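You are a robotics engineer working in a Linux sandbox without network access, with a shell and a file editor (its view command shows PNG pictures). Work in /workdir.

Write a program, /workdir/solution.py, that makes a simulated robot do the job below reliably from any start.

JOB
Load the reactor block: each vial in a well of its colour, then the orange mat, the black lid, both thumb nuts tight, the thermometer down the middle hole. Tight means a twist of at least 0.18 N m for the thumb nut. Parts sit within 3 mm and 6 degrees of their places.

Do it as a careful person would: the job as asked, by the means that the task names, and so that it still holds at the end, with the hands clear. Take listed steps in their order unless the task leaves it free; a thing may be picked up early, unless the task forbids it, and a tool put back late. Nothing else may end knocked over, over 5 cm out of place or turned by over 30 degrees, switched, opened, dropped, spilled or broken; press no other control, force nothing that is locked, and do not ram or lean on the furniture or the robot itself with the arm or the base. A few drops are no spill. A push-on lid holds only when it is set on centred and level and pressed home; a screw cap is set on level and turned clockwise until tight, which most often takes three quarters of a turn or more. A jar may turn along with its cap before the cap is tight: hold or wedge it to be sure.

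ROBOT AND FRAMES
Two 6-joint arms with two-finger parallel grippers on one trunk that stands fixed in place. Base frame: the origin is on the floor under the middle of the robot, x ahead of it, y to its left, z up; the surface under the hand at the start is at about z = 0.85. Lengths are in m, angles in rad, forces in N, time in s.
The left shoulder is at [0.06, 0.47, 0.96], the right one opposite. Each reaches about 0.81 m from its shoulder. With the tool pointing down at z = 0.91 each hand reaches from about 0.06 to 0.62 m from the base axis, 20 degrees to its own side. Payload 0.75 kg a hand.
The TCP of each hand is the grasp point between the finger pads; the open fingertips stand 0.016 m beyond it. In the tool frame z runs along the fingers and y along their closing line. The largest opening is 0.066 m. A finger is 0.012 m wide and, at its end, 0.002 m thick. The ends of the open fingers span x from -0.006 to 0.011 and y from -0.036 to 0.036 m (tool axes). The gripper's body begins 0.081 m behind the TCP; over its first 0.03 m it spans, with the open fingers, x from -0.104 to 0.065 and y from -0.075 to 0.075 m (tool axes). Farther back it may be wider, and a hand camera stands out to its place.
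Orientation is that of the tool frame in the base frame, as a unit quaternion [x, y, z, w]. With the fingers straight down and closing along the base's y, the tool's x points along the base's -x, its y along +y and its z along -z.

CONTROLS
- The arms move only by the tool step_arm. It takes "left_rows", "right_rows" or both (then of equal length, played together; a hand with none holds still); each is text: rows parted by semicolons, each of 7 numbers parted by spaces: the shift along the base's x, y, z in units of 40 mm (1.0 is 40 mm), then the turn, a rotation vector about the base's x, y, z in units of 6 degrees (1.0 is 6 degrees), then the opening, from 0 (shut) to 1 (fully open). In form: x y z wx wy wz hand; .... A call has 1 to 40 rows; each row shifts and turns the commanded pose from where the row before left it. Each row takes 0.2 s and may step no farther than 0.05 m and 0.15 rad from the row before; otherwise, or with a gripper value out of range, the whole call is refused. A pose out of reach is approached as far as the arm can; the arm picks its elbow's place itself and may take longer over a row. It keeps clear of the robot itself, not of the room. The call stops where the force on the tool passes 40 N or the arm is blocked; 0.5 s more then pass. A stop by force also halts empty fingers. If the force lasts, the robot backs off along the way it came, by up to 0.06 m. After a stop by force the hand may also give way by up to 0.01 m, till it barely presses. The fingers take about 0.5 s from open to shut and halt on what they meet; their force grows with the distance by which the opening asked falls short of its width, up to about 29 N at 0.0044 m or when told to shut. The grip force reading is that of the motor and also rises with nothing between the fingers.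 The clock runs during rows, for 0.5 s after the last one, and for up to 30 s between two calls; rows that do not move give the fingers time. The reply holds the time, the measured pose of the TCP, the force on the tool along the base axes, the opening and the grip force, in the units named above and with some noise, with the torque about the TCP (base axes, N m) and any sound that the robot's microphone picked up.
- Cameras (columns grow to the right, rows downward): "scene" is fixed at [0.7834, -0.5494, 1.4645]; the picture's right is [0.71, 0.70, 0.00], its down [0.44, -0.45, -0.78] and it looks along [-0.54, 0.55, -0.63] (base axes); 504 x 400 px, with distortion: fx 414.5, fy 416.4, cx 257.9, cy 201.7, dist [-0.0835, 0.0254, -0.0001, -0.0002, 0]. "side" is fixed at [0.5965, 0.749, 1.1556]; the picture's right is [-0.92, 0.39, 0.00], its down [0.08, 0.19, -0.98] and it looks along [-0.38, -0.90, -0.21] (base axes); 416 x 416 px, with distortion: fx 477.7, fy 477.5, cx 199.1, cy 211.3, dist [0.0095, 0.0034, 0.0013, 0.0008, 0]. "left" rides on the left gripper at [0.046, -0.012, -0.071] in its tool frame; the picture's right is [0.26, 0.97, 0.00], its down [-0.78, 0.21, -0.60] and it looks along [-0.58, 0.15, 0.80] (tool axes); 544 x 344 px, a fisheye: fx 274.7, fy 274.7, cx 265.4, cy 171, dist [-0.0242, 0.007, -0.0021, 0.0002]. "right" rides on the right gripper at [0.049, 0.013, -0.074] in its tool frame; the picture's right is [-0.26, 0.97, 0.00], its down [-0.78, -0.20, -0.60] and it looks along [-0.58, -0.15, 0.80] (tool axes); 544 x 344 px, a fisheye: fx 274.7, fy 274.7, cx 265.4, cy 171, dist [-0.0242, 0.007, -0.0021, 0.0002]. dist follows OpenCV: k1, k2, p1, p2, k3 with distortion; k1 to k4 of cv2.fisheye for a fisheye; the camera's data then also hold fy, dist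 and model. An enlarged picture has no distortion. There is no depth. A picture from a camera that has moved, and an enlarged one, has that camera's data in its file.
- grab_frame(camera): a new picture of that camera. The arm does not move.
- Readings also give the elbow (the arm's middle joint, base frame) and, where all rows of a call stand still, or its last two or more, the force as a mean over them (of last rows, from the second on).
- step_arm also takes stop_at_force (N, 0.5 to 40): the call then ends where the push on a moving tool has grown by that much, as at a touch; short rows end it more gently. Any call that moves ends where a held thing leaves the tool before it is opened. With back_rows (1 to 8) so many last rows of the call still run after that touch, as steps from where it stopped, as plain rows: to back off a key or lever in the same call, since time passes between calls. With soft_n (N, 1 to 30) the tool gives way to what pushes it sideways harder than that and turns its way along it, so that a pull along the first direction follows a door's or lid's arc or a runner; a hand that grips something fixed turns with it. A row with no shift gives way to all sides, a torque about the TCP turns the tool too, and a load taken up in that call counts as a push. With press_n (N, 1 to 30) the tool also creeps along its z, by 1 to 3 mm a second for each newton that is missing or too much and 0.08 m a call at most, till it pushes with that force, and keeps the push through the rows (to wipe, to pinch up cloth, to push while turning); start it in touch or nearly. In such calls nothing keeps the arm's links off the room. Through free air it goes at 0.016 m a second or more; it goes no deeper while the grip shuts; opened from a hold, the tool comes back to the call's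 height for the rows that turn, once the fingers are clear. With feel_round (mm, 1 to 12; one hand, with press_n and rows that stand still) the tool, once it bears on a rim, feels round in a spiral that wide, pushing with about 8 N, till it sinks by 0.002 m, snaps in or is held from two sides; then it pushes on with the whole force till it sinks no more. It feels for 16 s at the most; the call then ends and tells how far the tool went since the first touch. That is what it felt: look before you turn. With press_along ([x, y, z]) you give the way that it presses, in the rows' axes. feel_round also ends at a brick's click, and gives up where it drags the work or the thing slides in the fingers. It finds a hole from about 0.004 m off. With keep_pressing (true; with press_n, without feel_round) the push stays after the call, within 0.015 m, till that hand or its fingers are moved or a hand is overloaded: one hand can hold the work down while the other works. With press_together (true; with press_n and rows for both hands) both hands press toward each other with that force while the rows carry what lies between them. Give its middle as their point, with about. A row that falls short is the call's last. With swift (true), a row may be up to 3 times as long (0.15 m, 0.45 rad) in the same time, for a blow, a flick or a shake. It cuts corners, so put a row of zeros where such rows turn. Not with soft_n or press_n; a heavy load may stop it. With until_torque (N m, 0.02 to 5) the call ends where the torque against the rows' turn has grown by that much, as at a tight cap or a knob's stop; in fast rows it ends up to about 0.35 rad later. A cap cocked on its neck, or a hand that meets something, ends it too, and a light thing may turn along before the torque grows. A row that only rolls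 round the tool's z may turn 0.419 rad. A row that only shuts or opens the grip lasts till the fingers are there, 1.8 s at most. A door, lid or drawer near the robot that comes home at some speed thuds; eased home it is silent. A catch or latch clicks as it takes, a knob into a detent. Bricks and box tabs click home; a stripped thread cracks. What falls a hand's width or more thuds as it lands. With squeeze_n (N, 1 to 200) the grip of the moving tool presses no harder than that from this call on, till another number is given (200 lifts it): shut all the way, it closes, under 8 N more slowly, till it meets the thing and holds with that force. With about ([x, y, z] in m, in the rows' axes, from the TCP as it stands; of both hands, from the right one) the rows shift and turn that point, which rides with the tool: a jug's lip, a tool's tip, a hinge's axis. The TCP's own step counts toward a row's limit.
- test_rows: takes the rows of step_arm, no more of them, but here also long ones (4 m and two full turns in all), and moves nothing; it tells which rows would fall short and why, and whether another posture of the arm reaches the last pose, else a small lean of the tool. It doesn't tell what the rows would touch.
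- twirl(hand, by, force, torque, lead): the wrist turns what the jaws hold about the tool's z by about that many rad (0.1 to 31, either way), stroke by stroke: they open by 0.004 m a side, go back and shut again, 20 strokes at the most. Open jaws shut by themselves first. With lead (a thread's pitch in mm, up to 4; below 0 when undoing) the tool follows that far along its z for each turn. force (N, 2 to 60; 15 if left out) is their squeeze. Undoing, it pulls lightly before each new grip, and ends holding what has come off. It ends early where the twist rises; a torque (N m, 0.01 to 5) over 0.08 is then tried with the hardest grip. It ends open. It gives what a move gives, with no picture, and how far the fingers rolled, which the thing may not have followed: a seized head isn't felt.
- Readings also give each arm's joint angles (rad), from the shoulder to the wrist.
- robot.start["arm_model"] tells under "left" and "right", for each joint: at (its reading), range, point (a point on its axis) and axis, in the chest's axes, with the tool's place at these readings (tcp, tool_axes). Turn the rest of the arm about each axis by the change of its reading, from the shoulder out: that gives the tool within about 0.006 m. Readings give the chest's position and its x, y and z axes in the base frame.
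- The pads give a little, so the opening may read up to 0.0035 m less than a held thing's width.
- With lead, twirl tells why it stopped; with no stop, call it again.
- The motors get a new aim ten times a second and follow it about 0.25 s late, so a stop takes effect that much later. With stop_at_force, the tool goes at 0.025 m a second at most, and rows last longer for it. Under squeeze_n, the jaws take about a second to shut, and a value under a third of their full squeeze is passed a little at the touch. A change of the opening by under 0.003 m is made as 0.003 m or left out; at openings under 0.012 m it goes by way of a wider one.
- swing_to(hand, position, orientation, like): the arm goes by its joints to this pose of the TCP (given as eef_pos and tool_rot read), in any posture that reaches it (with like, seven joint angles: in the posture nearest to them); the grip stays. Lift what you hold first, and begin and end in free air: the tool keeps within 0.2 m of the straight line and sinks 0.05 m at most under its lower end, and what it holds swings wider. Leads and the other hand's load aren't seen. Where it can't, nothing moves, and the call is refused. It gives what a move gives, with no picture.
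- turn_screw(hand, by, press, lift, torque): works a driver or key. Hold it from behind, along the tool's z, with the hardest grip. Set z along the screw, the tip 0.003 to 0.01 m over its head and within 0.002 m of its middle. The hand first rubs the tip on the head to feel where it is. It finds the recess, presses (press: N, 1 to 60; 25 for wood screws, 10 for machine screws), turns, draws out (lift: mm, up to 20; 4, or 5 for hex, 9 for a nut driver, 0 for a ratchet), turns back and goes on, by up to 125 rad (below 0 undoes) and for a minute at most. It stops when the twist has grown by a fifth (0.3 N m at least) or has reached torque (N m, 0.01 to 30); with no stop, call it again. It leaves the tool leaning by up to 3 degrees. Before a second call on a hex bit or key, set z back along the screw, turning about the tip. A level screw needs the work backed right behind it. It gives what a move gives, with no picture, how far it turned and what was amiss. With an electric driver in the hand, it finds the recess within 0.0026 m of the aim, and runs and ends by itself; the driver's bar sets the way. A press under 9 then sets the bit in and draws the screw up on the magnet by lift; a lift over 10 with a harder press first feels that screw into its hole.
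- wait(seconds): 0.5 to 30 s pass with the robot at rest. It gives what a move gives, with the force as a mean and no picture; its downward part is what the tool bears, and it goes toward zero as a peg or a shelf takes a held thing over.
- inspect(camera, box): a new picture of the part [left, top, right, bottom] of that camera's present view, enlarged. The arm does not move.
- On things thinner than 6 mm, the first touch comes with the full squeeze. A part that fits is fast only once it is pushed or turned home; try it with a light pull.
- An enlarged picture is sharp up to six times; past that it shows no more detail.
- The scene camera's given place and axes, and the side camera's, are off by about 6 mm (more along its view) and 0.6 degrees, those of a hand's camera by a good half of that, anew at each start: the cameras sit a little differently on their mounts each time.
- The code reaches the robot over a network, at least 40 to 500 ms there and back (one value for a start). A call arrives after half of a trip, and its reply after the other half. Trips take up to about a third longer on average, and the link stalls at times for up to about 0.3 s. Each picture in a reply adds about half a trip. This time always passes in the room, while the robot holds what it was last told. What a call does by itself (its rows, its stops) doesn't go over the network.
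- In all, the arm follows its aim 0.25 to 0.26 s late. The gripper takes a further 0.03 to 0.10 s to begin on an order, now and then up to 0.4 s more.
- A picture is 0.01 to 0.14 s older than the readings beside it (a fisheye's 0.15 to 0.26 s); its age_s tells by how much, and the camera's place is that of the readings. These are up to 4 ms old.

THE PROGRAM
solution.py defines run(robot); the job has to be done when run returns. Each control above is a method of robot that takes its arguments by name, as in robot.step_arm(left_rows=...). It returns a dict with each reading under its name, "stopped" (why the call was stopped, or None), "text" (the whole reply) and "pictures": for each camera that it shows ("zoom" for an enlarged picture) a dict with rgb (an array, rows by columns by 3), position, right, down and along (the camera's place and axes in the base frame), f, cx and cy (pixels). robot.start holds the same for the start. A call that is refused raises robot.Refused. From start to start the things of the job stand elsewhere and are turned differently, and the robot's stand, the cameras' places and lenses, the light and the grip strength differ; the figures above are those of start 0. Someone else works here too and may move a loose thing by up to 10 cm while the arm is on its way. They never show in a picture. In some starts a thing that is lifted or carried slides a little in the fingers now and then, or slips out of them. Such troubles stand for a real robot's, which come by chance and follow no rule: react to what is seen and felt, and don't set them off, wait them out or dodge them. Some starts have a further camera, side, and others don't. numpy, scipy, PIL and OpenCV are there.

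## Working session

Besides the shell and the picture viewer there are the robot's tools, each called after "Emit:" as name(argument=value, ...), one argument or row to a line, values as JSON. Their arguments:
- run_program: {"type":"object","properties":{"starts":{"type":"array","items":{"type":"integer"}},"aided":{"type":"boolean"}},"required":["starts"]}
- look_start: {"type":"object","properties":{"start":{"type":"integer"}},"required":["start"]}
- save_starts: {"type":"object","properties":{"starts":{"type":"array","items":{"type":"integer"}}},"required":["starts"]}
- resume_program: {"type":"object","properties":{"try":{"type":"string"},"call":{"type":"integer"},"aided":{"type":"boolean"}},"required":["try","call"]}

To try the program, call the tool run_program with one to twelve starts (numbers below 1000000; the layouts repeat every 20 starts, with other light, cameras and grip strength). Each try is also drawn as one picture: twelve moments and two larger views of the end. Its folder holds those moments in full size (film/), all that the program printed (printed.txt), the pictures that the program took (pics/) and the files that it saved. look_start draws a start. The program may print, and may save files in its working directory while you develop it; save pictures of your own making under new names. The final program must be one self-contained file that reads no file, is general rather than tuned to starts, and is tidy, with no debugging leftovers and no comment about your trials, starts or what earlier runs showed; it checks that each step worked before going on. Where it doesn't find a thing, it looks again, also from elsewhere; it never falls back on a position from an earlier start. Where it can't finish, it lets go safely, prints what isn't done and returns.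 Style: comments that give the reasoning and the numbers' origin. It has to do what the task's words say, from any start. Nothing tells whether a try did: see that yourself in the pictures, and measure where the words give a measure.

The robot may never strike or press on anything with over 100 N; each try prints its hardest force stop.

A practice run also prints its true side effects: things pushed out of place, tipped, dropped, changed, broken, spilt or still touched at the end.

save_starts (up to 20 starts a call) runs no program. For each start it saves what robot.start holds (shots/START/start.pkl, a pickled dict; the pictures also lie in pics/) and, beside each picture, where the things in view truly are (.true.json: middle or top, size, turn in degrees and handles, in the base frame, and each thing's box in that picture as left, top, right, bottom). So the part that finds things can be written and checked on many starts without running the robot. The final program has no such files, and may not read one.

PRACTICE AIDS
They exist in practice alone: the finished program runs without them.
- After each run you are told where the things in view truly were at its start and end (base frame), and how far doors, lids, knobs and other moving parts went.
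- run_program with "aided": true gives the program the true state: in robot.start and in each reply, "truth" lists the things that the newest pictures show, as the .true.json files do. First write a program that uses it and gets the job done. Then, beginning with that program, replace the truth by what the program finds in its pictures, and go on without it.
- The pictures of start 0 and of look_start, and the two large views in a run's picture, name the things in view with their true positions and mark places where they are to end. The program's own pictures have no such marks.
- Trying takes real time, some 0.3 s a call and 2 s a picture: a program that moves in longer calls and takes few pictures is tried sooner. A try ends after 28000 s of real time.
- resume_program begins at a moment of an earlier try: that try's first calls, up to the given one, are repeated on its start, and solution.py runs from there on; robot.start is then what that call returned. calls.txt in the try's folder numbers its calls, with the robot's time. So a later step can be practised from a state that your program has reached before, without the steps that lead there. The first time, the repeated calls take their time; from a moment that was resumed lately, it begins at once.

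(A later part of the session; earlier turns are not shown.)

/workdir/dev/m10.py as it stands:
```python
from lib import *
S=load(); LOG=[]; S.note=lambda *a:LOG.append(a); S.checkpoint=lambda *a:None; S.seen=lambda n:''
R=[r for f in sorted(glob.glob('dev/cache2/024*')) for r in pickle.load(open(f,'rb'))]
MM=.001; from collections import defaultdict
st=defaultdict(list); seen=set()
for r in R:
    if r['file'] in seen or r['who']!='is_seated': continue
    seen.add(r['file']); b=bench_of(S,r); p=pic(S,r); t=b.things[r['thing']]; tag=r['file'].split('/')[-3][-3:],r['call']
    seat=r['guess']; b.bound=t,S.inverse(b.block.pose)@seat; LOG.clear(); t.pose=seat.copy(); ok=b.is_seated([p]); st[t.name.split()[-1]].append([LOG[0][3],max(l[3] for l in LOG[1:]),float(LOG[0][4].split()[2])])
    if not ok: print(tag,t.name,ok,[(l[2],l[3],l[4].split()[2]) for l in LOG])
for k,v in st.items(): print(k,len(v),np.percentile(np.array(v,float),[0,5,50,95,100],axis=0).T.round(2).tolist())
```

```bash
cd /workdir; cat src/p1_arm.py
```

```text
"""Loads the reactor block: vials, mat, lid, thumb nuts, thermometer."""
import copy
import itertools

import cv2
import numpy as np
from scipy import ndimage
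from scipy.optimize import least_squares

MM = 0.001
DEG = np.pi / 180
X, Y, Z = np.eye(3)


class Trouble(Exception):
    """A step did not work out; the message says what was seen or felt."""


# ---------------------------------------------------------------- poses (4 x 4 matrices)

def pose(at=(0, 0, 0), turn=(0, 0, 0)):
    T = np.eye(4)
    T[:3, :3] = cv2.Rodrigues(np.array(turn, float))[0]
    T[:3, 3] = at
    return T


def turns(axis, angles):
    """A pose for each angle, turned that far about the unit axis."""
    K, angles = np.zeros((4, 4)), np.asarray(angles, float)[..., None, None]
    K[:3, :3] = np.cross(np.eye(3), axis)
    return np.eye(4) + np.sin(angles) * K + (1 - np.cos(angles)) * (K @ K)


def inverse(T):
    return np.linalg.inv(T)


def carry(T, points):
    return np.asarray(points) @ T[:3, :3].T + T[:3, 3]


def shifted(T, by):
    return pose(by) @ T


def unit(v):
    return v / np.maximum(np.linalg.norm(v, axis=-1, keepdims=True), 1e-12)


def norm(v):
    return np.linalg.norm(v, axis=-1)


def turn_between(A, B):
    """The rotation vector, in base axes, that takes pose A's axes to B's."""
    return cv2.Rodrigues(B[:3, :3] @ A[:3, :3].T)[0].ravel()


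def between(A, B, share):
    T = pose(turn=share * turn_between(A, B)) @ A
    T[:3, 3] = A[:3, 3] + share * (B[:3, 3] - A[:3, 3])
    return T


def tool_pose(at, heading, lean=0.0, roll=0.0):
    """Fingers down, the camera looking toward `heading`; `lean` swings the tips that way."""
    return pose(at, heading * Z) @ pose(turn=roll * X) @ pose(turn=(np.pi - lean) * Y)


def from_quaternion(at, q):
    sine = norm(np.array(q[:3]))
    return pose(at, 2 * np.arctan2(sine, q[3]) * unit(np.array(q[:3])))


# ---------------------------------------------------------------- the arm

# Links as robot.start["arm_model"] gives them: upper arm with a 60 mm crank, forearm, hand.
AXES = (Z, Y, Y, Z, Y, Z)
LINKS = ((0, 0, 0), (0.0595, 0, 0.3), (0, 0, 0.2), (0, 0, 0.1), (0, 0, 0.105), (0, 0, 0.0947))
HAND_LENGTH = 0.1997
# Its joint ranges less a margin; the elbow also keeps 20 degrees off the stretched pose.
JOINT_LOW = np.array([-2.9, -1.7, 0.5, -2.6, 0.25, -2.95])
JOINT_HIGH = np.array([2.9, 1.17, 2.9, 2.6, 2.13, 2.95])
# Rough link masses (kg) and their places: they only shape the sag, whose size is calibrated.
MASSES = ((0, (0, 0, 0)), (0.8, (0.03, 0, 0.15)), (0.35, (0, 0, 0.1)), (0.4, (0, 0, 0.05)),
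          (0.15, (0, 0, 0.1)), (0.6, (-0.02, 0, 0.005)))
# Expected size of the arm's errors: 6 joint zeros (rad), sag of joints 2 to 5 (rad per N m),
# the stand's shift and tilt, the camera's shift and turn on its mount.
ERROR_SIZE = np.r_[[2 * DEG] * 6, 0.2 * DEG, 0.3 * DEG, 0.5 * DEG, 0.5 * DEG,
                   [2 * MM] * 3, [0.4 * DEG] * 2, [6 * MM] * 3, [0.4 * DEG] * 3]
FULL_OPENING = 66 * MM
TIP = 16 * MM  # the fingertips, beyond the TCP
PAD = np.array([3 * MM, 0, TIP - 2 * MM])  # the fingers slope inward, so they pinch here, with their tips
BENCH = 0.85
SAFE_HEIGHT = 0.96  # 2 cm over the tallest part, the thermometer in its tube


def finger_points(opening):
    """Points over each finger, in tool axes. They were measured in side views: the rows give
    a height over the tip, x of the back and front, y of the inner and outer face."""
    cuts = MM * np.array([[0, -1.7, 8.3, 0, 1.6], [45, -18, 17, 4.5, 22.4], [62, -27, 28, 6.2, 28], [72, -25, 25, 7.2, 28]])
    up = np.arange(0, 73, 4) * MM
    back, front, inner, outer = (np.interp(up, cuts[:, 0], column) for column in cuts[:, 1:].T)
    finger = np.concatenate([np.c_[x, opening / 2 + y, TIP - up] for x in np.linspace(back, front, 4) for y in (inner, outer)])
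    return np.array([finger, finger * [1, -1, 1]])


def hand_points(opening):
    """The fingers and the underside of the gripper's body: the rail with the camera, and the nose."""
    rail, nose = np.mgrid[-31:66:8, -78:79:13, -72:-71], np.mgrid[-104:-31:12, -52:53:13, -81:-80]
    return np.vstack([*finger_points(opening), MM * rail.reshape(3, -1).T, MM * nose.reshape(3, -1).T])


class Arm:
    """One arm. Poses are true ones: the readings corrected by the calibrated errors."""

    def __init__(self, robot, side):
        start = robot.start
        self.robot, self.side = robot, side
        self.shoulder = np.add(start["arm_model"][side]["point"][1], start["chest position"])
        self.errors = np.zeros(len(ERROR_SIZE))
        self.reply = start
        self.mount = inverse(self.read_pose()) @ camera_pose(start["pictures"][side])
        self.bench_colour = bench_colour(start["pictures"][side]["rgb"])
        self.dazzled = np.mean(start["pictures"][side]["rgb"].min(-1) > 250) > 0.3  # its camera overexposes the bench
        self.first_picture = Picture(self, start["pictures"][side])
        self.q = self.solve(self.read_pose())
        self.aim = self.solve(tool_pose(start[side + "_eef_pos"], 0))
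        self.opening = FULL_OPENING
        self.load = self.held = self.origin = None  # what it holds, its pose in the tool's axes, where it was
        self.keep_off = []  # obstacles that stand above SAFE_HEIGHT

    def read(self, name):
        return np.array(self.reply[f"{self.side}_{name}"])

    def read_pose(self):
        return from_quaternion(self.read("eef_pos"), self.read("tool_rot"))

    def chain(self, q):
        """The frame of each joint, then the tool's."""
        frames, T = [], pose(self.shoulder)
        for axis, angle, link in zip(AXES, q, LINKS):
            T = T @ pose(turn=axis * angle)
            frames.append(T)
            T = T @ pose(link)
        return frames + [T]

    def solve(self, T):
        """Joint angles, elbow up, for poses of the ideal arm; NaN where it is too far."""
        d = T[..., :3, 3] - HAND_LENGTH * T[..., :3, 2] - self.shoulder
        upper, fore, span = np.hypot(0.0595, 0.3), 0.3, norm(d)
        span = np.where((span < upper + fore) & (span > 0.05), span, np.nan)
        line = np.arctan2(norm(d[..., :2]), d[..., 2])
        q1 = np.arctan2(d[..., 1], d[..., 0])
        q2 = line - np.arccos((upper**2 + span**2 - fore**2) / (2 * upper * span)) - np.arctan2(0.0595, 0.3)
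        pitch = line + np.arccos((fore**2 + span**2 - upper**2) / (2 * fore * span))
        W = turns(Y, -pitch) @ turns(Z, -q1) @ T
        return np.stack([q1, q2, pitch - q2, np.arctan2(W[..., 1, 2], W[..., 0, 2]),
                         np.arccos(np.clip(W[..., 2, 2], -1, 1)), np.arctan2(W[..., 2, 1], -W[..., 2, 0])], -1)

    def torques(self, q):
        """What the links' weight puts on each joint, N m."""
        frames = np.array(self.chain(q)[:6])
        mass = np.array([m for m, _ in MASSES])
        moment = mass[:, None] * [carry(F, c) for F, (_, c) in zip(frames, MASSES)]
        lever = np.cumsum(moment[::-1], 0)[::-1] - np.cumsum(mass[::-1])[::-1, None] * frames[:, :3, 3]
        axes = np.einsum("kij,kj->ki", frames[:, :3, :3], AXES)
        return 9.81 * (lever[:, 0] * axes[:, 1] - lever[:, 1] * axes[:, 0])

    def sag(self, q, errors):
        """True minus read joint angles: wrong zeros, and flex under load."""
        return errors[:6] + np.r_[0, errors[6:10], 0] * self.torques(q)

    def dead_band(self, q):
        """Half the change of command that friction swallows when a joint reverses (rad, measured)."""
        return 0.003 + 0.0015 * abs(self.torques(q))

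    def stand(self, errors):
        return pose(self.shoulder + errors[10:13], [*errors[13:15], 0]) @ pose(-self.shoulder)

    def tool_at(self, q, errors=None):
        errors = self.errors if errors is None else errors
        return self.stand(errors) @ self.chain(q + self.sag(q, errors))[-1]

    def camera_in_tool(self, errors=None):
        errors = self.errors if errors is None else errors
        return shifted(self.mount, errors[15:18]) @ pose(turn=errors[18:21])

    @property
    def tool(self):
        return self.tool_at(self.q)

    def joints_for(self, T):
        """The joint readings at which the tool truly has pose T."""
        true = self.solve(inverse(self.stand(self.errors)) @ T)
        if np.isnan(true).any():
            raise Trouble("a place is out of reach")
        return true - self.sag(true - self.errors[:6], self.errors)

    def room(self, T):
        """How far (rad) the joints stay within their ranges at these poses; below 0 if they don't."""
        q = self.solve(inverse(self.stand(self.errors)) @ T) - self.errors[:6]
        margins = np.minimum(q - JOINT_LOW, JOINT_HIGH - q) * [1, 1, 0.6, 1, 1, 1]  # a straight elbow wobbles
        return np.nan_to_num(margins.min(-1), nan=-1)

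    def bearing(self, point):
        return np.arctan2(point[1] - self.shoulder[1], point[0] - self.shoulder[0])

    # ---- moving

    def send(self, aims, **options):
        """Commands a list of joint angles, one to a row, and reads where the arm has got to."""
        poses = [self.chain(q)[-1] for q in [self.aim, *aims]]
        rows, longest = [], 2.94 if options.get("swift") else 0.98  # a row may take 0.05 m and 0.15 rad, or thrice that
        for A, B in zip(poses, poses[1:]):
            step, turn = B[:3, 3] - A[:3, 3], turn_between(A, B)
            parts = int(max(norm(step) / 0.05, norm(turn) / 0.15) / longest) + 1
            row = [*step / parts / 0.04, *turn / parts / (6 * DEG), self.opening / FULL_OPENING]
            rows += [" ".join(f"{v:.5f}" for v in row)] * parts
        for first in range(0, len(rows), 40):
            self.reply = self.robot.step_arm(**{self.side + "_rows": ";".join(rows[first:first + 40])}, **options)
            if self.reply["stopped"]:
                self.take_up()
                if "stop_at_force" in options or "until_torque" in options:
                    return
                raise Trouble(f"the {self.side} arm stopped: {self.reply['stopped']}")
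        self.aim, self.q = aims[-1], self.solve(self.read_pose())

    def take_up(self):
        """After a move that the robot ended by itself, the command is taken to lie where it stands."""
        q = self.solve(self.read_pose())
        self.aim, self.q = self.aim + q - self.q, q

    def follow(self, path, **options):
        """Moves through joint angles. Each joint's command leads by its dead band, and ends
        in the middle of that band, where the joint does not creep."""
        bias, band = self.aim - self.q, self.dead_band(path[-1])
        aims, lead, last = [], np.zeros(6), self.q
        for q in path:
            moves = abs(q - last) > 0.6e-3
            lead = np.where(moves, np.sign(q - last) * band, lead)
            last = np.where(moves, q, last)
            aims.append(last + bias + lead)
        self.send(aims + [aims[-1]] * 2 + [last + bias], **options)

    def rest(self):
        """Waits till the joints stand still; near full stretch they go on for seconds."""
        for _ in range(8):
            before = self.q
            self.send([self.aim])
            if abs(self.q - before).max() < 1.5e-3:
                break

    def straight(self, T, step):
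        """The joint angles along the tool's straight way to T, `step` apart."""
        A = self.tool
        rows = int(max(norm(T[:3, 3] - A[:3, 3]) / step, norm(turn_between(A, T)) / 0.12)) + 1
        return [self.joints_for(between(A, T, k / rows)) for k in range(1, rows + 1)]

    def line(self, T, step=25 * MM):
        self.follow(self.straight(T, step))

    def lowest(self, T):
        """The height of the lowest point of the fingers and their load at pose T."""
        points = finger_points(self.opening).reshape(-1, 3)
        if self.load:
            points = np.vstack([points, carry(self.held, self.load.hull)])
        return carry(T, points)[:, 2].min()

    def over(self, T):
        """T raised to a safe height, with the tips swung outward if the arm is too short for that."""
        at = T[:3, 3]
        for lean in np.arange(0, 50, 4) * DEG:
            high = pose(at, lean * np.cross(unit((at - self.shoulder) * [1, 1, 0]), Z)) @ shifted(T, -at)
            high = shifted(high, max(SAFE_HEIGHT - self.lowest(high), 0) * Z)
            if self.room(high) > 0:
                return high
        raise Trouble("a place is out of reach")

    def swing(self, T):
        """Goes to T over everything on the bench: up, across by the joints (which never leaves
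        their ranges), and down."""
        if self.lowest(self.tool) < SAFE_HEIGHT - 5 * MM:
            self.line(self.over(self.tool))
        high = self.over(T)
        goal = self.joints_for(high)
        rows = int(max(abs(goal - self.q) / [0.07, 0.07, 0.09, 0.12, 0.12, 0.13])) + 1
        path = np.linspace(self.q, goal, rows + 1)[1:]
        for q in path:  # where that way sags, the shoulder lifts; where it bulges toward tall things, the hand draws back
            tool = self.tool_at(q)
            q[1] -= max(SAFE_HEIGHT - self.lowest(tool), 0) / norm((tool[:3, 3] - self.shoulder)[:2])
            while self.keep_off and gap(carry(tool := self.tool_at(q), hand_points(self.opening)), self.keep_off).min() < 12 * MM:
                if self.room(tool := shifted(tool, -4 * MM * X)) < -0.1:
                    break
                q[:] = self.joints_for(tool)
        self.follow(path)
        if high[2, 3] > T[2, 3] + MM:
            self.line(T)

    def sunk(self, points, height):
        """The joint angles at which the shoulder alone has brought points of the tool to a height."""
        q = self.q.copy()
        for _ in range(2):
            here = carry(self.tool_at(q), points).mean(0)
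            q[1] += (here[2] - height) / norm((here - self.shoulder)[:2])
        return q

    def level(self, points):
        return carry(self.tool, points)[:, 2].mean()

    def sink(self, points, height, path=None):
        """Brings points of the tool down to a height: along a path, or else by the shoulder alone,
        which keeps the aim best (to 0.3 mm). The joints are soft, about 1 N a millimetre, so what is
        in the way just leaves the tool short, even after a further nudge. Gives by how much."""
        def by_shoulder(to):
            q = self.sunk(points, to)
            return np.linspace(self.q, q, int(abs(q[1] - self.q[1]) / 0.008) + 2)[1:]

        bias = self.aim - self.q
        self.follow(by_shoulder(height) if path is None else path)
        tries = 2 if self.level(points) < height + 5 * MM else 1  # so little may be the joints' friction alone
        while tries and (before := self.level(points)) > height + 2 * MM:
            self.follow(by_shoulder(max(height, before - 4 * MM)))
            note("  nudge", round((before - height) * 1e3, 1), round((self.level(points) - height) * 1e3, 1))  # DEV
            tries -= self.level(points) > before - MM
        short = self.level(points) - height
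        if short > 2.5 * MM:  # stop pressing
            self.send([self.q + bias])
        return short

    def slide_down(self, T, points):
        """Goes straight down to T, a centimetre at a time, unless something holds the tool up. Gives the way left."""
        way = self.level(points) - carry(T, points)[:, 2].mean()
        for height in np.linspace(way, 0, int(abs(way) / (10 * MM)) + 2)[1:]:
            stage = shifted(T, height * Z)
            short = self.sink(points, carry(stage, points)[:, 2].mean(), self.straight(stage, 4 * MM))
            note("  slide", round(height * 1e3), round(short * 1e3, 1), change(stage, self.tool))  # DEV
            if short > 4 * MM:
                break
        return height + short

    def take_aim(self, T, points, hover, within):
        """Goes to `hover` over pose T, to where the shoulder alone will bring points of the tool
        to their places in that pose. Each order lands about 0.6 mm off, and the big joints stick
        too much for small steps. So the wrist swings out and back, always from the same side,
        till it is on aim."""
        goal = carry(T, points)
        height, wrist = goal[:, 2].mean(), np.eye(6)[3:]
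        over = self.joints_for(T)
        over[1] -= hover / norm((goal.mean(0) - self.shoulder)[:2])
        self.line(self.tool_at(over), 12 * MM)
        for attempt in range(12):
            if self.level(points) < height + hover - 4 * MM:  # near full stretch the hand may land that low
                self.follow([self.sunk(points, height + hover)])
            q = self.sunk(points, height)
            here = carry(self.tool_at(q), points)
            miss = (goal - here)[:, :2]
            note("  aim", attempt, (miss * 1e3).round(1).tolist(), round((carry(self.tool, points)[:, 2].mean() - height) * 1e3, 1), "q3", self.q[2].round(2))  # DEV
            if norm(miss).max() < within * (1 + attempt / 8):
                return
            if norm(miss).max() > 3.5 * MM or abs(self.q - over)[3:].max() > 0.04:
                self.line(self.tool_at(over))
                continue
            slope = np.array([(carry(self.tool_at(q + 1e-3 * joint), points) - here)[:, :2].ravel() for joint in wrist]).T / 1e-3
            step = np.linalg.solve(slope.T @ slope + 1e-4 * np.eye(3), slope.T @ miss.ravel())
            back = self.q + (0.7 if attempt else 1) * step @ wrist  # part of a later miss is chance
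            self.follow([back + 0.008 * wrist.sum(0)] * 2 + [back])

    def grip(self, opening, rows=2, **options):
        self.opening = opening
        self.send([self.aim] * rows, **options)

    def grips(self, thing):
        return abs(self.read("gripper_width") + 1.5 * MM - thing.width) < 3.5 * MM  # the pads give up to 3.5 mm

    def would_show(self, T, points):
        """Which of these points the camera would show at tool pose T, past the fingers and their load."""
        picture = copy.copy(self.first_picture)
        picture.q, picture.opening = self.joints_for(T), self.load.width
        picture.locate()
        return picture.without(*carry(T @ self.held, self.load.parts)).shows(points)

    def look(self, points=None):
        """A picture from the hand's camera: all its view, or enlarged to these points."""
        self.rest()
        if points is None:
            return Picture(self, self.robot.grab_frame(camera=self.side)["pictures"][self.side])
        size = np.array(self.first_picture.open.shape[::-1])
        uv = self.first_picture.project(points, self.tool @ self.camera_in_tool()).clip(0, size)
        half = np.clip(np.ptp(uv, axis=0).max() / 2 + 15, 45, size.min() / 2)
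        middle = np.clip((uv.min(0) + uv.max(0)) / 2, half, size - half)
        box = [int(v) for v in (*middle - half, *middle + half)]
        return Picture(self, self.robot.inspect(camera=self.side, box=box)["pictures"]["zoom"])


def camera_pose(shot):
    T = np.eye(4)
    T[:3] = np.c_[shot["right"], shot["down"], shot["along"], shot["position"]]
    U, _, V = np.linalg.svd(T[:3, :3])
    T[:3, :3] = U @ V
    return T
```

```bash
cd /workdir; cat src/p2_vision.py src/p3_calibrate.py
```

```text
# ---------------------------------------------------------------- pictures

# The patch of bench within the arms' reach, and the grid of its top views.
AREA_LOW, AREA_HIGH = np.array([0.17, -0.45]), np.array([0.70, 0.47])
GRID = np.stack(np.meshgrid(*[np.arange(a, b, MM) for a, b in zip(AREA_LOW, AREA_HIGH)], indexing="ij"), -1)
# Colours are balanced so that the bench is grey. The paints then have these hues, and white has this cast.
HUES = {"red": 0, "yellow": 46, "green": 139, "blue": 224, "purple": 267, "orange": 14}
WHITE = np.float32([0.97, 1, 1.14])


def bench_colour(rgb):
    """The bench's colour, scaled to a mean of 1: it fills most of a picture's brighter half."""
    rgb = rgb.reshape(-1, 3).astype(np.float32)
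    bright = rgb[rgb.sum(1) > np.median(rgb.sum(1))]
    return np.median(bright / bright.mean(1, keepdims=True), 0)


def tint(colour):
    """A function of RGB values: how strongly they have this colour, about 0.5 for full paint.
    An overexposed paint changes its hue by up to 35 degrees (blue to cyan, purple to pink)."""
    def strength(rgb):
        r, g, b = np.moveaxis(rgb, -1, 0)
        top = np.maximum(np.maximum(r, g), b)
        chroma = (r - (g + b) / 2 + 0.866j * (g - b)) * np.exp(-1j * HUES[colour] * DEG)
        return np.maximum(chroma.real - np.where(top > 240, 0.6, 2) * abs(chroma.imag), 0) / (top + 25)
    return strength


def lightness(rgb):
    return 0.5 * np.log(rgb.sum(-1) + 40)


def vividness(rgb):
    return np.ptp(rgb / WHITE, axis=-1) / (rgb.max(-1) + 25)


def darkness(rgb):
    return -lightness(rgb)


def contrast(inside, outside, feature):
    """How much a feature falls going outward, or without one how much the colour changes at all.
    1 is the least that counts as an edge, about three times a usual picture's grain."""
    if feature:
        return (feature(inside) - feature(outside)) / 0.03
    return norm(inside - outside) / ((inside + outside).sum(-1) / 2 + 60) / 0.012


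def faintest_edge(rgb):
    """The least change of colour that counts as an edge here: in a grainy picture, chance passes 1."""
    return max(1, 6 * np.percentile(contrast(rgb[::4, :-2], rgb[::4, 2:], None), 25))


class Picture:
    """A hand camera's picture, whole (fisheye) or enlarged (pinhole)."""

    def __init__(self, arm, shot):
        self.arm = arm
        self.rgb = cv2.GaussianBlur(shot["rgb"] / arm.bench_colour, (0, 0), 0.6)
        self.faintest = faintest_edge(self.rgb)
        self.f, self.middle = shot["f"], np.array([shot["cx"], shot["cy"]])
        self.lens = shot["dist"] if shot.get("model") == "fisheye" else None
        # The picture's axes are given finer than the tool's, but its place wanders by a millimetre or two.
        T = camera_pose(shot) @ inverse(arm.mount)
        self.q = arm.solve(shifted(T, arm.read("eef_pos") - T[:3, 3]))
        self.opening = float(arm.read("gripper_width"))
        self.locate()

    def locate(self):
        """Works out from the arm's calibration where the camera was and what the fingers hide."""
        self.tool = self.arm.tool_at(self.q)
        self.camera = self.tool @ self.arm.camera_in_tool()
        self.eye = self.camera[:3, 3]
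        self.open = np.ones(self.rgb.shape[:2], np.float32)
        self.open = self.without(*(carry(self.tool, finger) for finger in finger_points(self.opening))).open
        if self.lens is not None:  # the lens leaves the corners black
            rows, columns = np.indices(self.open.shape)
            self.open *= np.hypot(columns - self.middle[0], rows - self.middle[1]) < 1.0 * self.f

    def without(self, *bodies):
        """This picture, less what these convex bodies (given as points) hide."""
        other = copy.copy(self)
        other.open = self.open.copy()
        for points in bodies:
            ahead = points[(points - self.eye) @ self.camera[:3, 2] > 10 * MM]
            if len(ahead):
                outline = cv2.convexHull(np.int32(self.project(ahead)))
                cv2.fillConvexPoly(other.open, outline, 0)
                cv2.polylines(other.open, [outline], True, 0, int(self.f / 150) + 1)
        return other

    def hides(self, points, place):
        """Whether a body may hide a place: it reaches higher and, seen from above, stands nearer to the eye."""
        return points[:, 2].max() > place[2] and norm(points[:, :2].mean(0) - self.eye[:2]) < norm((place - self.eye)[:2]) - 5 * MM

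    def project(self, points, camera=None):
        P = carry(inverse(self.camera if camera is None else camera), points)
        x, y, z = P[..., 0], P[..., 1], P[..., 2]
        if self.lens is None:
            scale = 1 / np.maximum(z, 1e-3)
        else:
            r = np.sqrt(x * x + y * y) + 1e-9
            angle = np.arctan2(r, z)
            scale = angle * np.polyval([*self.lens[3::-1], 1], angle * angle) / r
        return P[..., :2] * (self.f * scale)[..., None] + self.middle

    def sample(self, uv, layer=None):
        """The picture's colours (or another layer's values) at these places; 0 outside it."""
        flat = uv.reshape(-1, uv.shape[-2], 2).astype(np.float32)
        values = cv2.remap(self.rgb if layer is None else layer, flat, None, cv2.INTER_LINEAR)
        return values.reshape(uv.shape[:-1] + values.shape[2:])

    def shows(self, points):
        return self.sample(self.project(points), self.open) > 0.99

    def from_above(self, height):
        """The level plane at this height on GRID, and where it is in view."""
        uv = self.project(np.dstack([GRID, np.full(GRID.shape[:2], height)]))
        return self.sample(uv), self.sample(uv, self.open) > 0.99

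    def across(self, T, curve):
        """For a curve at pose T: its places in the picture, the outward normals there, and the size of a pixel."""
        points, along, outward = carry(T, curve[:, :3]), curve[:, 3:6] @ T[:3, :3].T, curve[:, 6:] @ T[:3, :3].T
        uv = self.project(points)
        normal = unit(self.project(points + 1e-4 * along) - uv) @ [[0, 1], [-1, 0]]
        normal *= np.sign(np.sum(normal * (self.project(points + 1e-4 * outward) - uv), 1))[:, None]
        return uv, normal, norm(points - self.eye) / self.f

    def edges(self, T, curve, feature, reach):
        """Seeks the edge across each point of a curve, within `reach` metres. Gives its place,
        its normal, the size of a pixel there, and which points have an edge."""
        uv, normal, pixel = self.across(T, curve)
        width = max(reach / np.median(pixel), 2.0)
        steps = np.arange(-int(2 * width) - 3, int(2 * width) + 4) / 2
        rgb = self.sample(uv[:, None] + steps[:, None] * normal[:, None])
        rise = contrast(rgb[:, :-4], rgb[:, 4:], feature)
        steps, rows = steps[2:-2], np.arange(len(uv))
        peak = 1 + np.argmax((rise * np.exp(-0.5 * (steps / width) ** 2))[:, 1:-1], 1)
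        before, top, after = (rise[rows, peak + k] for k in (-1, 0, 1))
        offset = steps[peak] + np.clip(0.25 * (after - before) / np.maximum(2 * top - before - after, 1e-6), -0.5, 0.5)
        return uv + offset[:, None] * normal, normal, pixel, top > (1 if feature else self.faintest)

    def seek(self, outline, T, span):
        """The shift across the line of sight, up to `span`, that lays most of an outline on edges."""
        curves = [(curve, feature) for curve, feature in outline(carry(inverse(T), self.eye)) if len(curve)]
        sight = unit(carry(T, curves[0][0][:, :3]).mean(0) - self.eye)
        right = unit(np.cross(self.camera[:3, 1], sight))
        shifts = np.mgrid[-1:1:29j, -1:1:29j].reshape(2, -1).T @ [right, np.cross(sight, right)] * span
        score = 0
        for curve, feature in curves:
            _, normal, pixel = self.across(T, curve)
            uv = self.project(carry(T, curve[:, :3]) + shifts[:, None])
            aside = normal * np.maximum(span / 14 / pixel, 1)[:, None]
            rise = contrast(self.sample(uv - aside), self.sample(uv + aside), feature)
            score += np.where(self.sample(uv, self.open) > 0.99, np.tanh(rise.clip(0) / 8), 0.3).sum(1)
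        return shifts[np.argmax(score * (1 - 0.1 * (norm(shifts) / span) ** 2))]


# ---------------------------------------------------------------- fitting outlines to edges
# An outline is a function of the eye's place in the thing's axes. It gives a list of
# (curve, feature); a curve's rows hold a point, the direction along it and the one outward.

def circle(radius, z=0.0, centre=(0, 0), count=24):
    angle = np.arange(count) * 2 * np.pi / count
    out = np.c_[np.cos(angle), np.sin(angle), 0 * angle]
    return np.c_[radius * out + [*centre, z], np.cross(Z, out), out]


def segment(a, b, outward, count=10):
    share = (np.arange(count)[:, None] + 0.5) / count
    return np.c_[a + share * np.subtract(b, a), np.tile(np.r_[np.subtract(b, a), outward], (count, 1))]


def near_arc(eye, radius, z, outward, count=36):
    """The part of a circle round the z axis that faces the eye; `outward` is up or down."""
    curve = circle(radius, z, count=count)
    curve = curve[np.sum(curve[:, 6:8] * unit(eye[:2] - curve[:, :2]), 1) > 0.25]
    curve[:, 6:] = outward * Z
    return curve


def flanks(eye, radius, low, high, count=12):
    """The two straight edges that the eye sees of a cylinder round the z axis."""
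    half = np.arccos(min(radius / norm(eye[:2]), 1))
    out = [np.array([np.cos(a), np.sin(a), 0]) for a in np.arctan2(eye[1], eye[0]) + np.array([-half, half])]
    return np.vstack([segment(radius * o + low * Z, radius * o + high * Z, o, count) for o in out])


def fit(outline, guess, pictures, spread, reaches=(3 * MM, 1.5 * MM, 0.7 * MM), span=0.0, hidden=True, rough=0.0):
    """The pose near `guess` at which the outline lies on the pictures' edges, and the share
    of its visible points that do, give or take `rough`. `spread` is how far off the guess may be in
    the thing's own axes: three shifts, three turns. With `span`, the outline is first sought as a whole."""
    x, stiffness = np.zeros(6), np.diag(1 / np.square(spread))
    if span:
        x[:3] = pictures[0].seek(outline, guess, span) @ guess[:3, :3]
    for reach in reaches:
        T = guess @ pose(x[:3], x[3:])
        found, in_view = [], 0
        for picture in pictures:
            for curve, feature in outline(carry(inverse(T), picture.eye)):
                if hidden and len(curve):
                    curve = curve[picture.shows(carry(T, curve[:, :3]))]
                if len(curve):
                    uv, normal, pixel, ok = picture.edges(T, curve, feature, reach)
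                    found.append((picture, curve[ok, :3], uv[ok], normal[ok], pixel[ok]))
                    in_view += len(curve)
        if sum(len(f[1]) for f in found) < 8:
            return T, 0.0
        pixel = np.concatenate([f[4] for f in found])
        # An edge is good to a third of a pixel plus 0.1 mm, or 0.3 mm between views. Neighbours
        # err alike, so a picture's points count as twenty independent ones at most.
        noise = (0.1 * MM if len(pictures) == 1 else 0.3 * MM) + pixel / 3
        worth = min(1, 20 * len(pictures) / len(pixel)) / noise**2

        def misses(v):
            T = guess @ pose(v[:3], v[3:])
            return pixel * np.concatenate([np.sum((p.project(carry(T, P)) - uv) * n, 1) for p, P, uv, n, _ in found])

        miss = misses(x)
        slope = np.array([misses(x + 1e-5 * e) - miss for e in np.eye(6)]).T / 1e-5
        step = np.zeros(6)
        for slack in (1, 0.5, 0.25, 0.15, 0.1):
            weight = worth / (1 + ((miss + slope @ step) / np.maximum(slack * reach, noise)) ** 2)
            step = -np.linalg.solve(slope.T * weight @ slope + stiffness, slope.T * weight @ miss + stiffness @ x)
        x = x + step
    return guess @ pose(x[:3], x[3:]), np.sum(abs(miss + slope @ step) < 2 * noise + rough) / max(in_view, 16)


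# ---------------------------------------------------------------- finding round things in top views

def ring_mean(level, inner, outer):
    """At each cell of a top view, the mean over the ring between these radii (mm)."""
    size = int(outer) + 1
    r = np.hypot(*np.mgrid[-size:size + 1, -size:size + 1])
    kernel = np.clip(outer - r + 0.5, 0, 1) * np.clip(r - inner + 0.5 + (inner == 0), 0, 1)
    return cv2.filter2D(level.astype(np.float32), -1, kernel / kernel.sum())


def peaks(score, least, apart=9, most=25):
    """The places (x, y) of the highest local maxima in a top view."""
    cells = np.argwhere((score > least) & (score == cv2.dilate(score, np.ones((2 * apart + 1,) * 2))))
    return GRID[tuple(cells[np.argsort(-score[tuple(cells.T)])[:most]].T)]


def match(pattern, spots, stretch=0.2):
    """Lays a plane pattern over the spots, letting it stretch a little. Gives the indices of
    the pattern's points that were met, and their spots."""
    a, b = pattern[:, :2] @ [1, 1j], spots @ [1, 1j]
    i, j = np.nonzero(np.triu(abs(a - a[:, None]) > 0.7 * abs(a - a[:, None]).max()))
    k, m = np.nonzero(b != b[:, None])
    ratio = (b[m] - b[k]) / (a[j] - a[i])[:, None]
    pair, other = np.nonzero(abs(abs(ratio) - 1) < stretch)
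    if not len(pair):
        return [], []
    laid = b[k[other], None] + ratio[pair, other, None] * (a - a[i[pair], None])
    gaps = abs(laid[:, :, None] - b)
    best = gaps[np.argmin(np.minimum(gaps.min(2), 5 * MM).sum(1))]
    met = np.nonzero(best.min(1) < 5 * MM)[0]
    return met, spots[best.argmin(1)[met]]


def level_pose(pattern, spots, height):
    """The level pose that takes the pattern's points nearest to the spots."""
    a, b = pattern[:, :2] @ [1, 1j], spots @ [1, 1j]
    turn = np.angle(np.vdot(a - a.mean(), b - b.mean()))
    middle = b.mean() - np.exp(1j * turn) * a.mean()
    return pose([middle.real, middle.imag, height], turn * Z)


# ---------------------------------------------------------------- calibrating the arms
# The readings are some degrees off, far too much for these fits. The block's ten rings and the
# rack's ten holes are exact grids on level faces, so views of them show each arm's errors.


class Grid:
    """Two rows of five round marks on a level face. Its pose is their middle, x along the rows."""

    pose = None

    def __init__(self):
        self.marks = self.pitch * np.array([[i, j, 0] for j in (-0.5, 0.5) for i in range(-2, 3)])

    def outline(self, eye):
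        return [(np.vstack([circle(self.radius, 0, mark[:2], 20) for mark in self.marks]), self.feature)]

    def spot(self, picture):
        """The grid's pose, the marks that show and their places, if it is anywhere in the picture."""
        rgb, seen = picture.from_above(self.height)
        level, r = self.feature(rgb), self.radius / MM
        score = ring_mean(level, self.inside / MM, r) - ring_mean(level, r + 1, r + 3)
        if self.inside:
            score = np.minimum(score, ring_mean(level, self.inside / MM, r) - ring_mean(level, 0, self.inside / MM - 1))
        else:  # the block's wells are dark too, but have coloured rims
            score *= ring_mean(vividness(rgb) > 0.25, 0, 25) < 0.1
        met, spots = match(self.marks, peaks(score * (ring_mean(seen, 0, r + 3) > 0.99), self.faintest))
        if len(met) < 7 or np.ptp(self.marks[met, 0]) < np.ptp(self.marks[:, 0]):
            return None  # without both end columns, it could be a column off
        found = level_pose(self.marks[met], spots, self.height)
        return found, self.marks[met], picture.project(np.c_[spots, np.full(len(spots), self.height)])

    def search(self, pictures):
        """Finds the grid afresh. Gives the sightings that agree: (picture, grid, marks, places)."""
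        found = [(picture, *spot) for picture in pictures if (spot := self.spot(picture))]
        if found:
            middles = np.array([T[:3, 3] for _, T, _, _ in found])
            T = found[np.argmin(norm(middles - middles[:, None]).sum(1))][1]
            self.pose = T if T[:3, 0] @ self.lengthwise > 0 else T @ turns(Z, np.pi)
        return [(picture, self, marks * np.sign(T[:3, 0] @ self.pose[:3, 0]), uv)
                for picture, T, marks, uv in found if norm(T[:3, 3] - self.pose[:3, 3]) < 0.08]

    def trace(self, pictures):
        """The same, finer, by the marks' edges near where they are expected."""
        sightings = []
        for picture in pictures:
            marks = self.marks[picture.shows(carry(self.pose, self.marks))]
            if len(marks) >= 5:
                T, support = fit(self.outline, self.pose, [picture], [4 * MM] * 3 + [2 * DEG] * 3)
                if support > 0.6:
                    sightings.append((picture, self, marks, picture.project(carry(T, marks))))
        return sightings


def fingertip_outline(eye, opening=FULL_OPENING):
    """The last 25 mm of the open fingers as the hand's camera sees them; slopes as measured."""
    curves = []
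    for side in (-1, 1):
        def corner(x, y, up):
            return np.array([x * MM, side * (opening / 2 + y * MM), TIP - up * MM])
        curves += [segment(corner(8.67, 2.53, 2), corner(12.97, 13.18, 25), [1, side, 0], 12),
                   segment(corner(7.3, 0, 0), corner(-0.7, 0, 0), [0, -side, 0], 6),
                   segment(corner(-2.38, 0.2, 2), corner(-10.73, 2.5, 25), [0, -side, 0], 12)]
    return [(np.vstack(curves), darkness)]


def find_fingertips(pictures):
    """Where the corners of the open fingertips lie in the arm's camera, whose place on its mount
    may be over a centimetre off. In the mean of several pictures the fingers stand out sharp."""
    mean = copy.copy(pictures[0])
    mean.rgb = np.mean([p.rgb for p in pictures], 0)
    curve = fingertip_outline(None)[0][0]
    shifts = np.mgrid[-12:13, -12:13, -24:25:2].reshape(3, -1).T * MM @ mean.camera[:3, :3].T
    inside, outside = (mean.sample(mean.project(shifts[:, None] + carry(mean.tool, curve[:, :3] + d * unit(curve[:, 6:]))),
                                   darkness(mean.rgb)) for d in (-MM, MM))
    guess = shifted(mean.tool, shifts[np.argmax((inside - outside).sum(1))])
    T, support = fit(fingertip_outline, guess, [mean], [4 * MM] * 3 + [0.5 * DEG] * 3, (2 * MM, MM, MM), hidden=False)
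    if support < 0.7:
        raise Trouble(f"the {mean.arm.side} camera doesn't show its fingertips")
    corners = np.array([[x * MM, side * FULL_OPENING / 2, TIP] for x in (-1.7, 8.3) for side in (-1, 1)])
    return mean, corners, mean.project(carry(T, corners))


def adjust(arms, tips, sightings):
    """Finds the arms' errors and the grids' poses that best explain the fingertips' places and
    the sightings (picture, grid, marks, places). Gives each sighting's miss in pixels."""
    grids = list({id(s[1]): s[1] for s in sightings}.values())
    size = len(ERROR_SIZE)

    def unpack(x):
        errors = {arm: x[k * size:(k + 1) * size] * ERROR_SIZE for k, arm in enumerate(arms)}
        moves = x[len(arms) * size:].reshape(-1, 3)
        return errors, {g: g.pose @ pose([0.02 * m[0], 0.02 * m[1], 0], 0.1 * m[2] * Z) for g, m in zip(grids, moves)}

    cameras = {}

    def misses(x):
        errors, poses = unpack(x)
        out = []
        for picture, grid, marks, uv in sightings:
            key = (picture, errors[picture.arm].tobytes())
            if key not in cameras:
                cameras[key] = picture.arm.tool_at(picture.q, errors[picture.arm]) @ picture.arm.camera_in_tool(errors[picture.arm])
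            out.append((picture.project(carry(poses[grid], marks), cameras[key]) - uv).ravel())
        return out + [4 * (p.project(corners, p.arm.camera_in_tool(errors[p.arm])) - uv).ravel() for p, corners, uv in tips]

    def cost(x):  # good to half a pixel; large misses count less than squared
        miss = np.concatenate(misses(x)) / 0.5
        return np.r_[miss / (1 + miss**2 / 4) ** 0.25, x]

    x = least_squares(cost, np.concatenate([arm.errors / ERROR_SIZE for arm in arms] + [np.zeros(3 * len(grids))]),
                      diff_step=None, ftol=1e-3, max_nfev=25).x
    left_over = [np.sqrt(np.mean(m**2)) for m in misses(x)[:len(sightings)]]
    errors, poses = unpack(x)
    for arm in arms:
        arm.errors = errors[arm]
    for grid in grids:
        grid.pose = poses[grid]
    return np.array(left_over)


def calibrate(arms, grids, pictures):
    """Calibrates both arms from whole pictures taken with open fingers. True if they all agree."""
    tips = [find_fingertips([p for p in pictures if p.arm is arm]) for arm in arms]
    for method in (Grid.search, Grid.search, Grid.trace, Grid.trace):
        sightings = [found for grid in grids for found in method(grid, pictures)]
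        if len({grid for _, grid, _, _ in sightings}) < len(grids):
            return False
        misses = adjust(arms, tips, sightings)
        for picture in pictures:
            picture.locate()
    good = [(p.arm, g) for (p, g, _, _), miss in zip(sightings, misses) if miss < 0.8]
    note("cal", [[good.count((a, g)) for g in grids] for a in arms], np.round(np.sort(misses)[-3:], 2), round(np.median(misses), 2))  # DEV
    return all(sum(a is arm for a, _ in good) >= 6 for arm in arms) and len(good) > 0.85 * len(sightings)


# Views for the survey, as the right arm takes them (the left one mirrors them): at the grid on
# its own side or the other one, a shift from there, heading, lean, roll (degrees) and distance.
# They turn every joint widely, and between them they cover the bench.
SURVEY = [(0, (0, 0), 10, -15, 0, 0.32), (0, (0, 0), -40, 0, -15, 0.23), (0, (0, 0), 0, 10, 20, 0.21),
          (0, (0, 0), 60, 0, 0, 0.24), (0, (0, 0), 110, -10, -10, 0.26), (0, (0, 0), 40, 30, 0, 0.24),
          (0, (-0.1, 0.14), 20, -20, 0, 0.26), (0, (0.1, 0.14), 10, -5, 0, 0.27),
          (1, (0, 0), 15, 0, 20, 0.3), (1, (0, 0), 75, 5, 0, 0.3)]


def view_pose(arm, point, heading, lean, roll, distance):
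    """A tool pose that shows the point just over the fingertips (20 degrees off the tool's axis).
    If that is out of reach, the view comes more and more from the arm's own side."""
    for give in np.linspace(0, 1, 11):
        T = tool_pose((0, 0, 0), heading + give * (arm.bearing(point) - heading),
                      lean + give * (35 * DEG - lean), roll * (1 - give))
        sight = arm.mount[:3, 3] + (distance + 0.15 * give) * np.array([-np.sin(20 * DEG), 0, np.cos(20 * DEG)])
        T[:3, 3] = point - T[:3, :3] @ sight
        T[2, 3] += max(SAFE_HEIGHT + 0.02 - arm.lowest(T), 0)
        if arm.room(T) > 0.03:
            return T
    return None
```

```bash
cd /workdir; sed -i "s#dev/cache2/024\*#dev/cache2/02[46]*#" dev/m10.py; (OMP_NUM_THREADS=1 timeout 540 python3 dev/m10.py > /tmp/m10.out 2>&1; tail -30 /tmp/m10.out)
```

```text
('404', 1213) thermometer False [(0, np.float64(0.14), '-1.0'), (6, 0.0, '5.8'), (12, np.float64(0.19), '13.8'), (18, np.float64(0.67), '19.9'), (24, np.float64(0.32), '24.7'), (30, np.float64(0.71), '31.1')]
('404', 1290) thermometer False [(0, np.float64(0.11), '-2.4'), (6, np.float64(0.28), '10.6'), (12, np.float64(0.51), '20.0'), (18, np.float64(0.33), '17.8'), (24, np.float64(0.13), '14.6'), (30, np.float64(0.15), '34.5')]
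vial 220 [[0.62, 0.92, 1.0, 1.0, 1.0], [0.0, 0.21, 1.0, 1.0, 1.0], [-1.3, -0.4, 0.5, 1.1, 1.5]]
mat 22 [[0.73, 0.76, 0.81, 0.86, 0.87], [0.62, 0.64, 0.81, 0.83, 0.83], [-0.8, -0.6, 0.0, 0.39, 0.5]]
lid 22 [[0.75, 0.76, 0.8, 0.84, 0.86], [0.41, 0.49, 0.79, 0.85, 0.86], [-1.0, -0.7, -0.1, 0.6, 0.8]]
nut 44 [[0.81, 0.87, 0.94, 0.99, 0.99], [0.28, 0.31, 0.39, 0.95, 0.99], [-1.2, -1.1, -0.2, 1.2, 1.6]]
thermometer 22 [[0.11, 0.18, 0.94, 0.97, 0.97], [0.22, 0.29, 0.34, 0.7, 0.9], [-2.4, -1.7, -0.45, 0.1, 0.3]]
```

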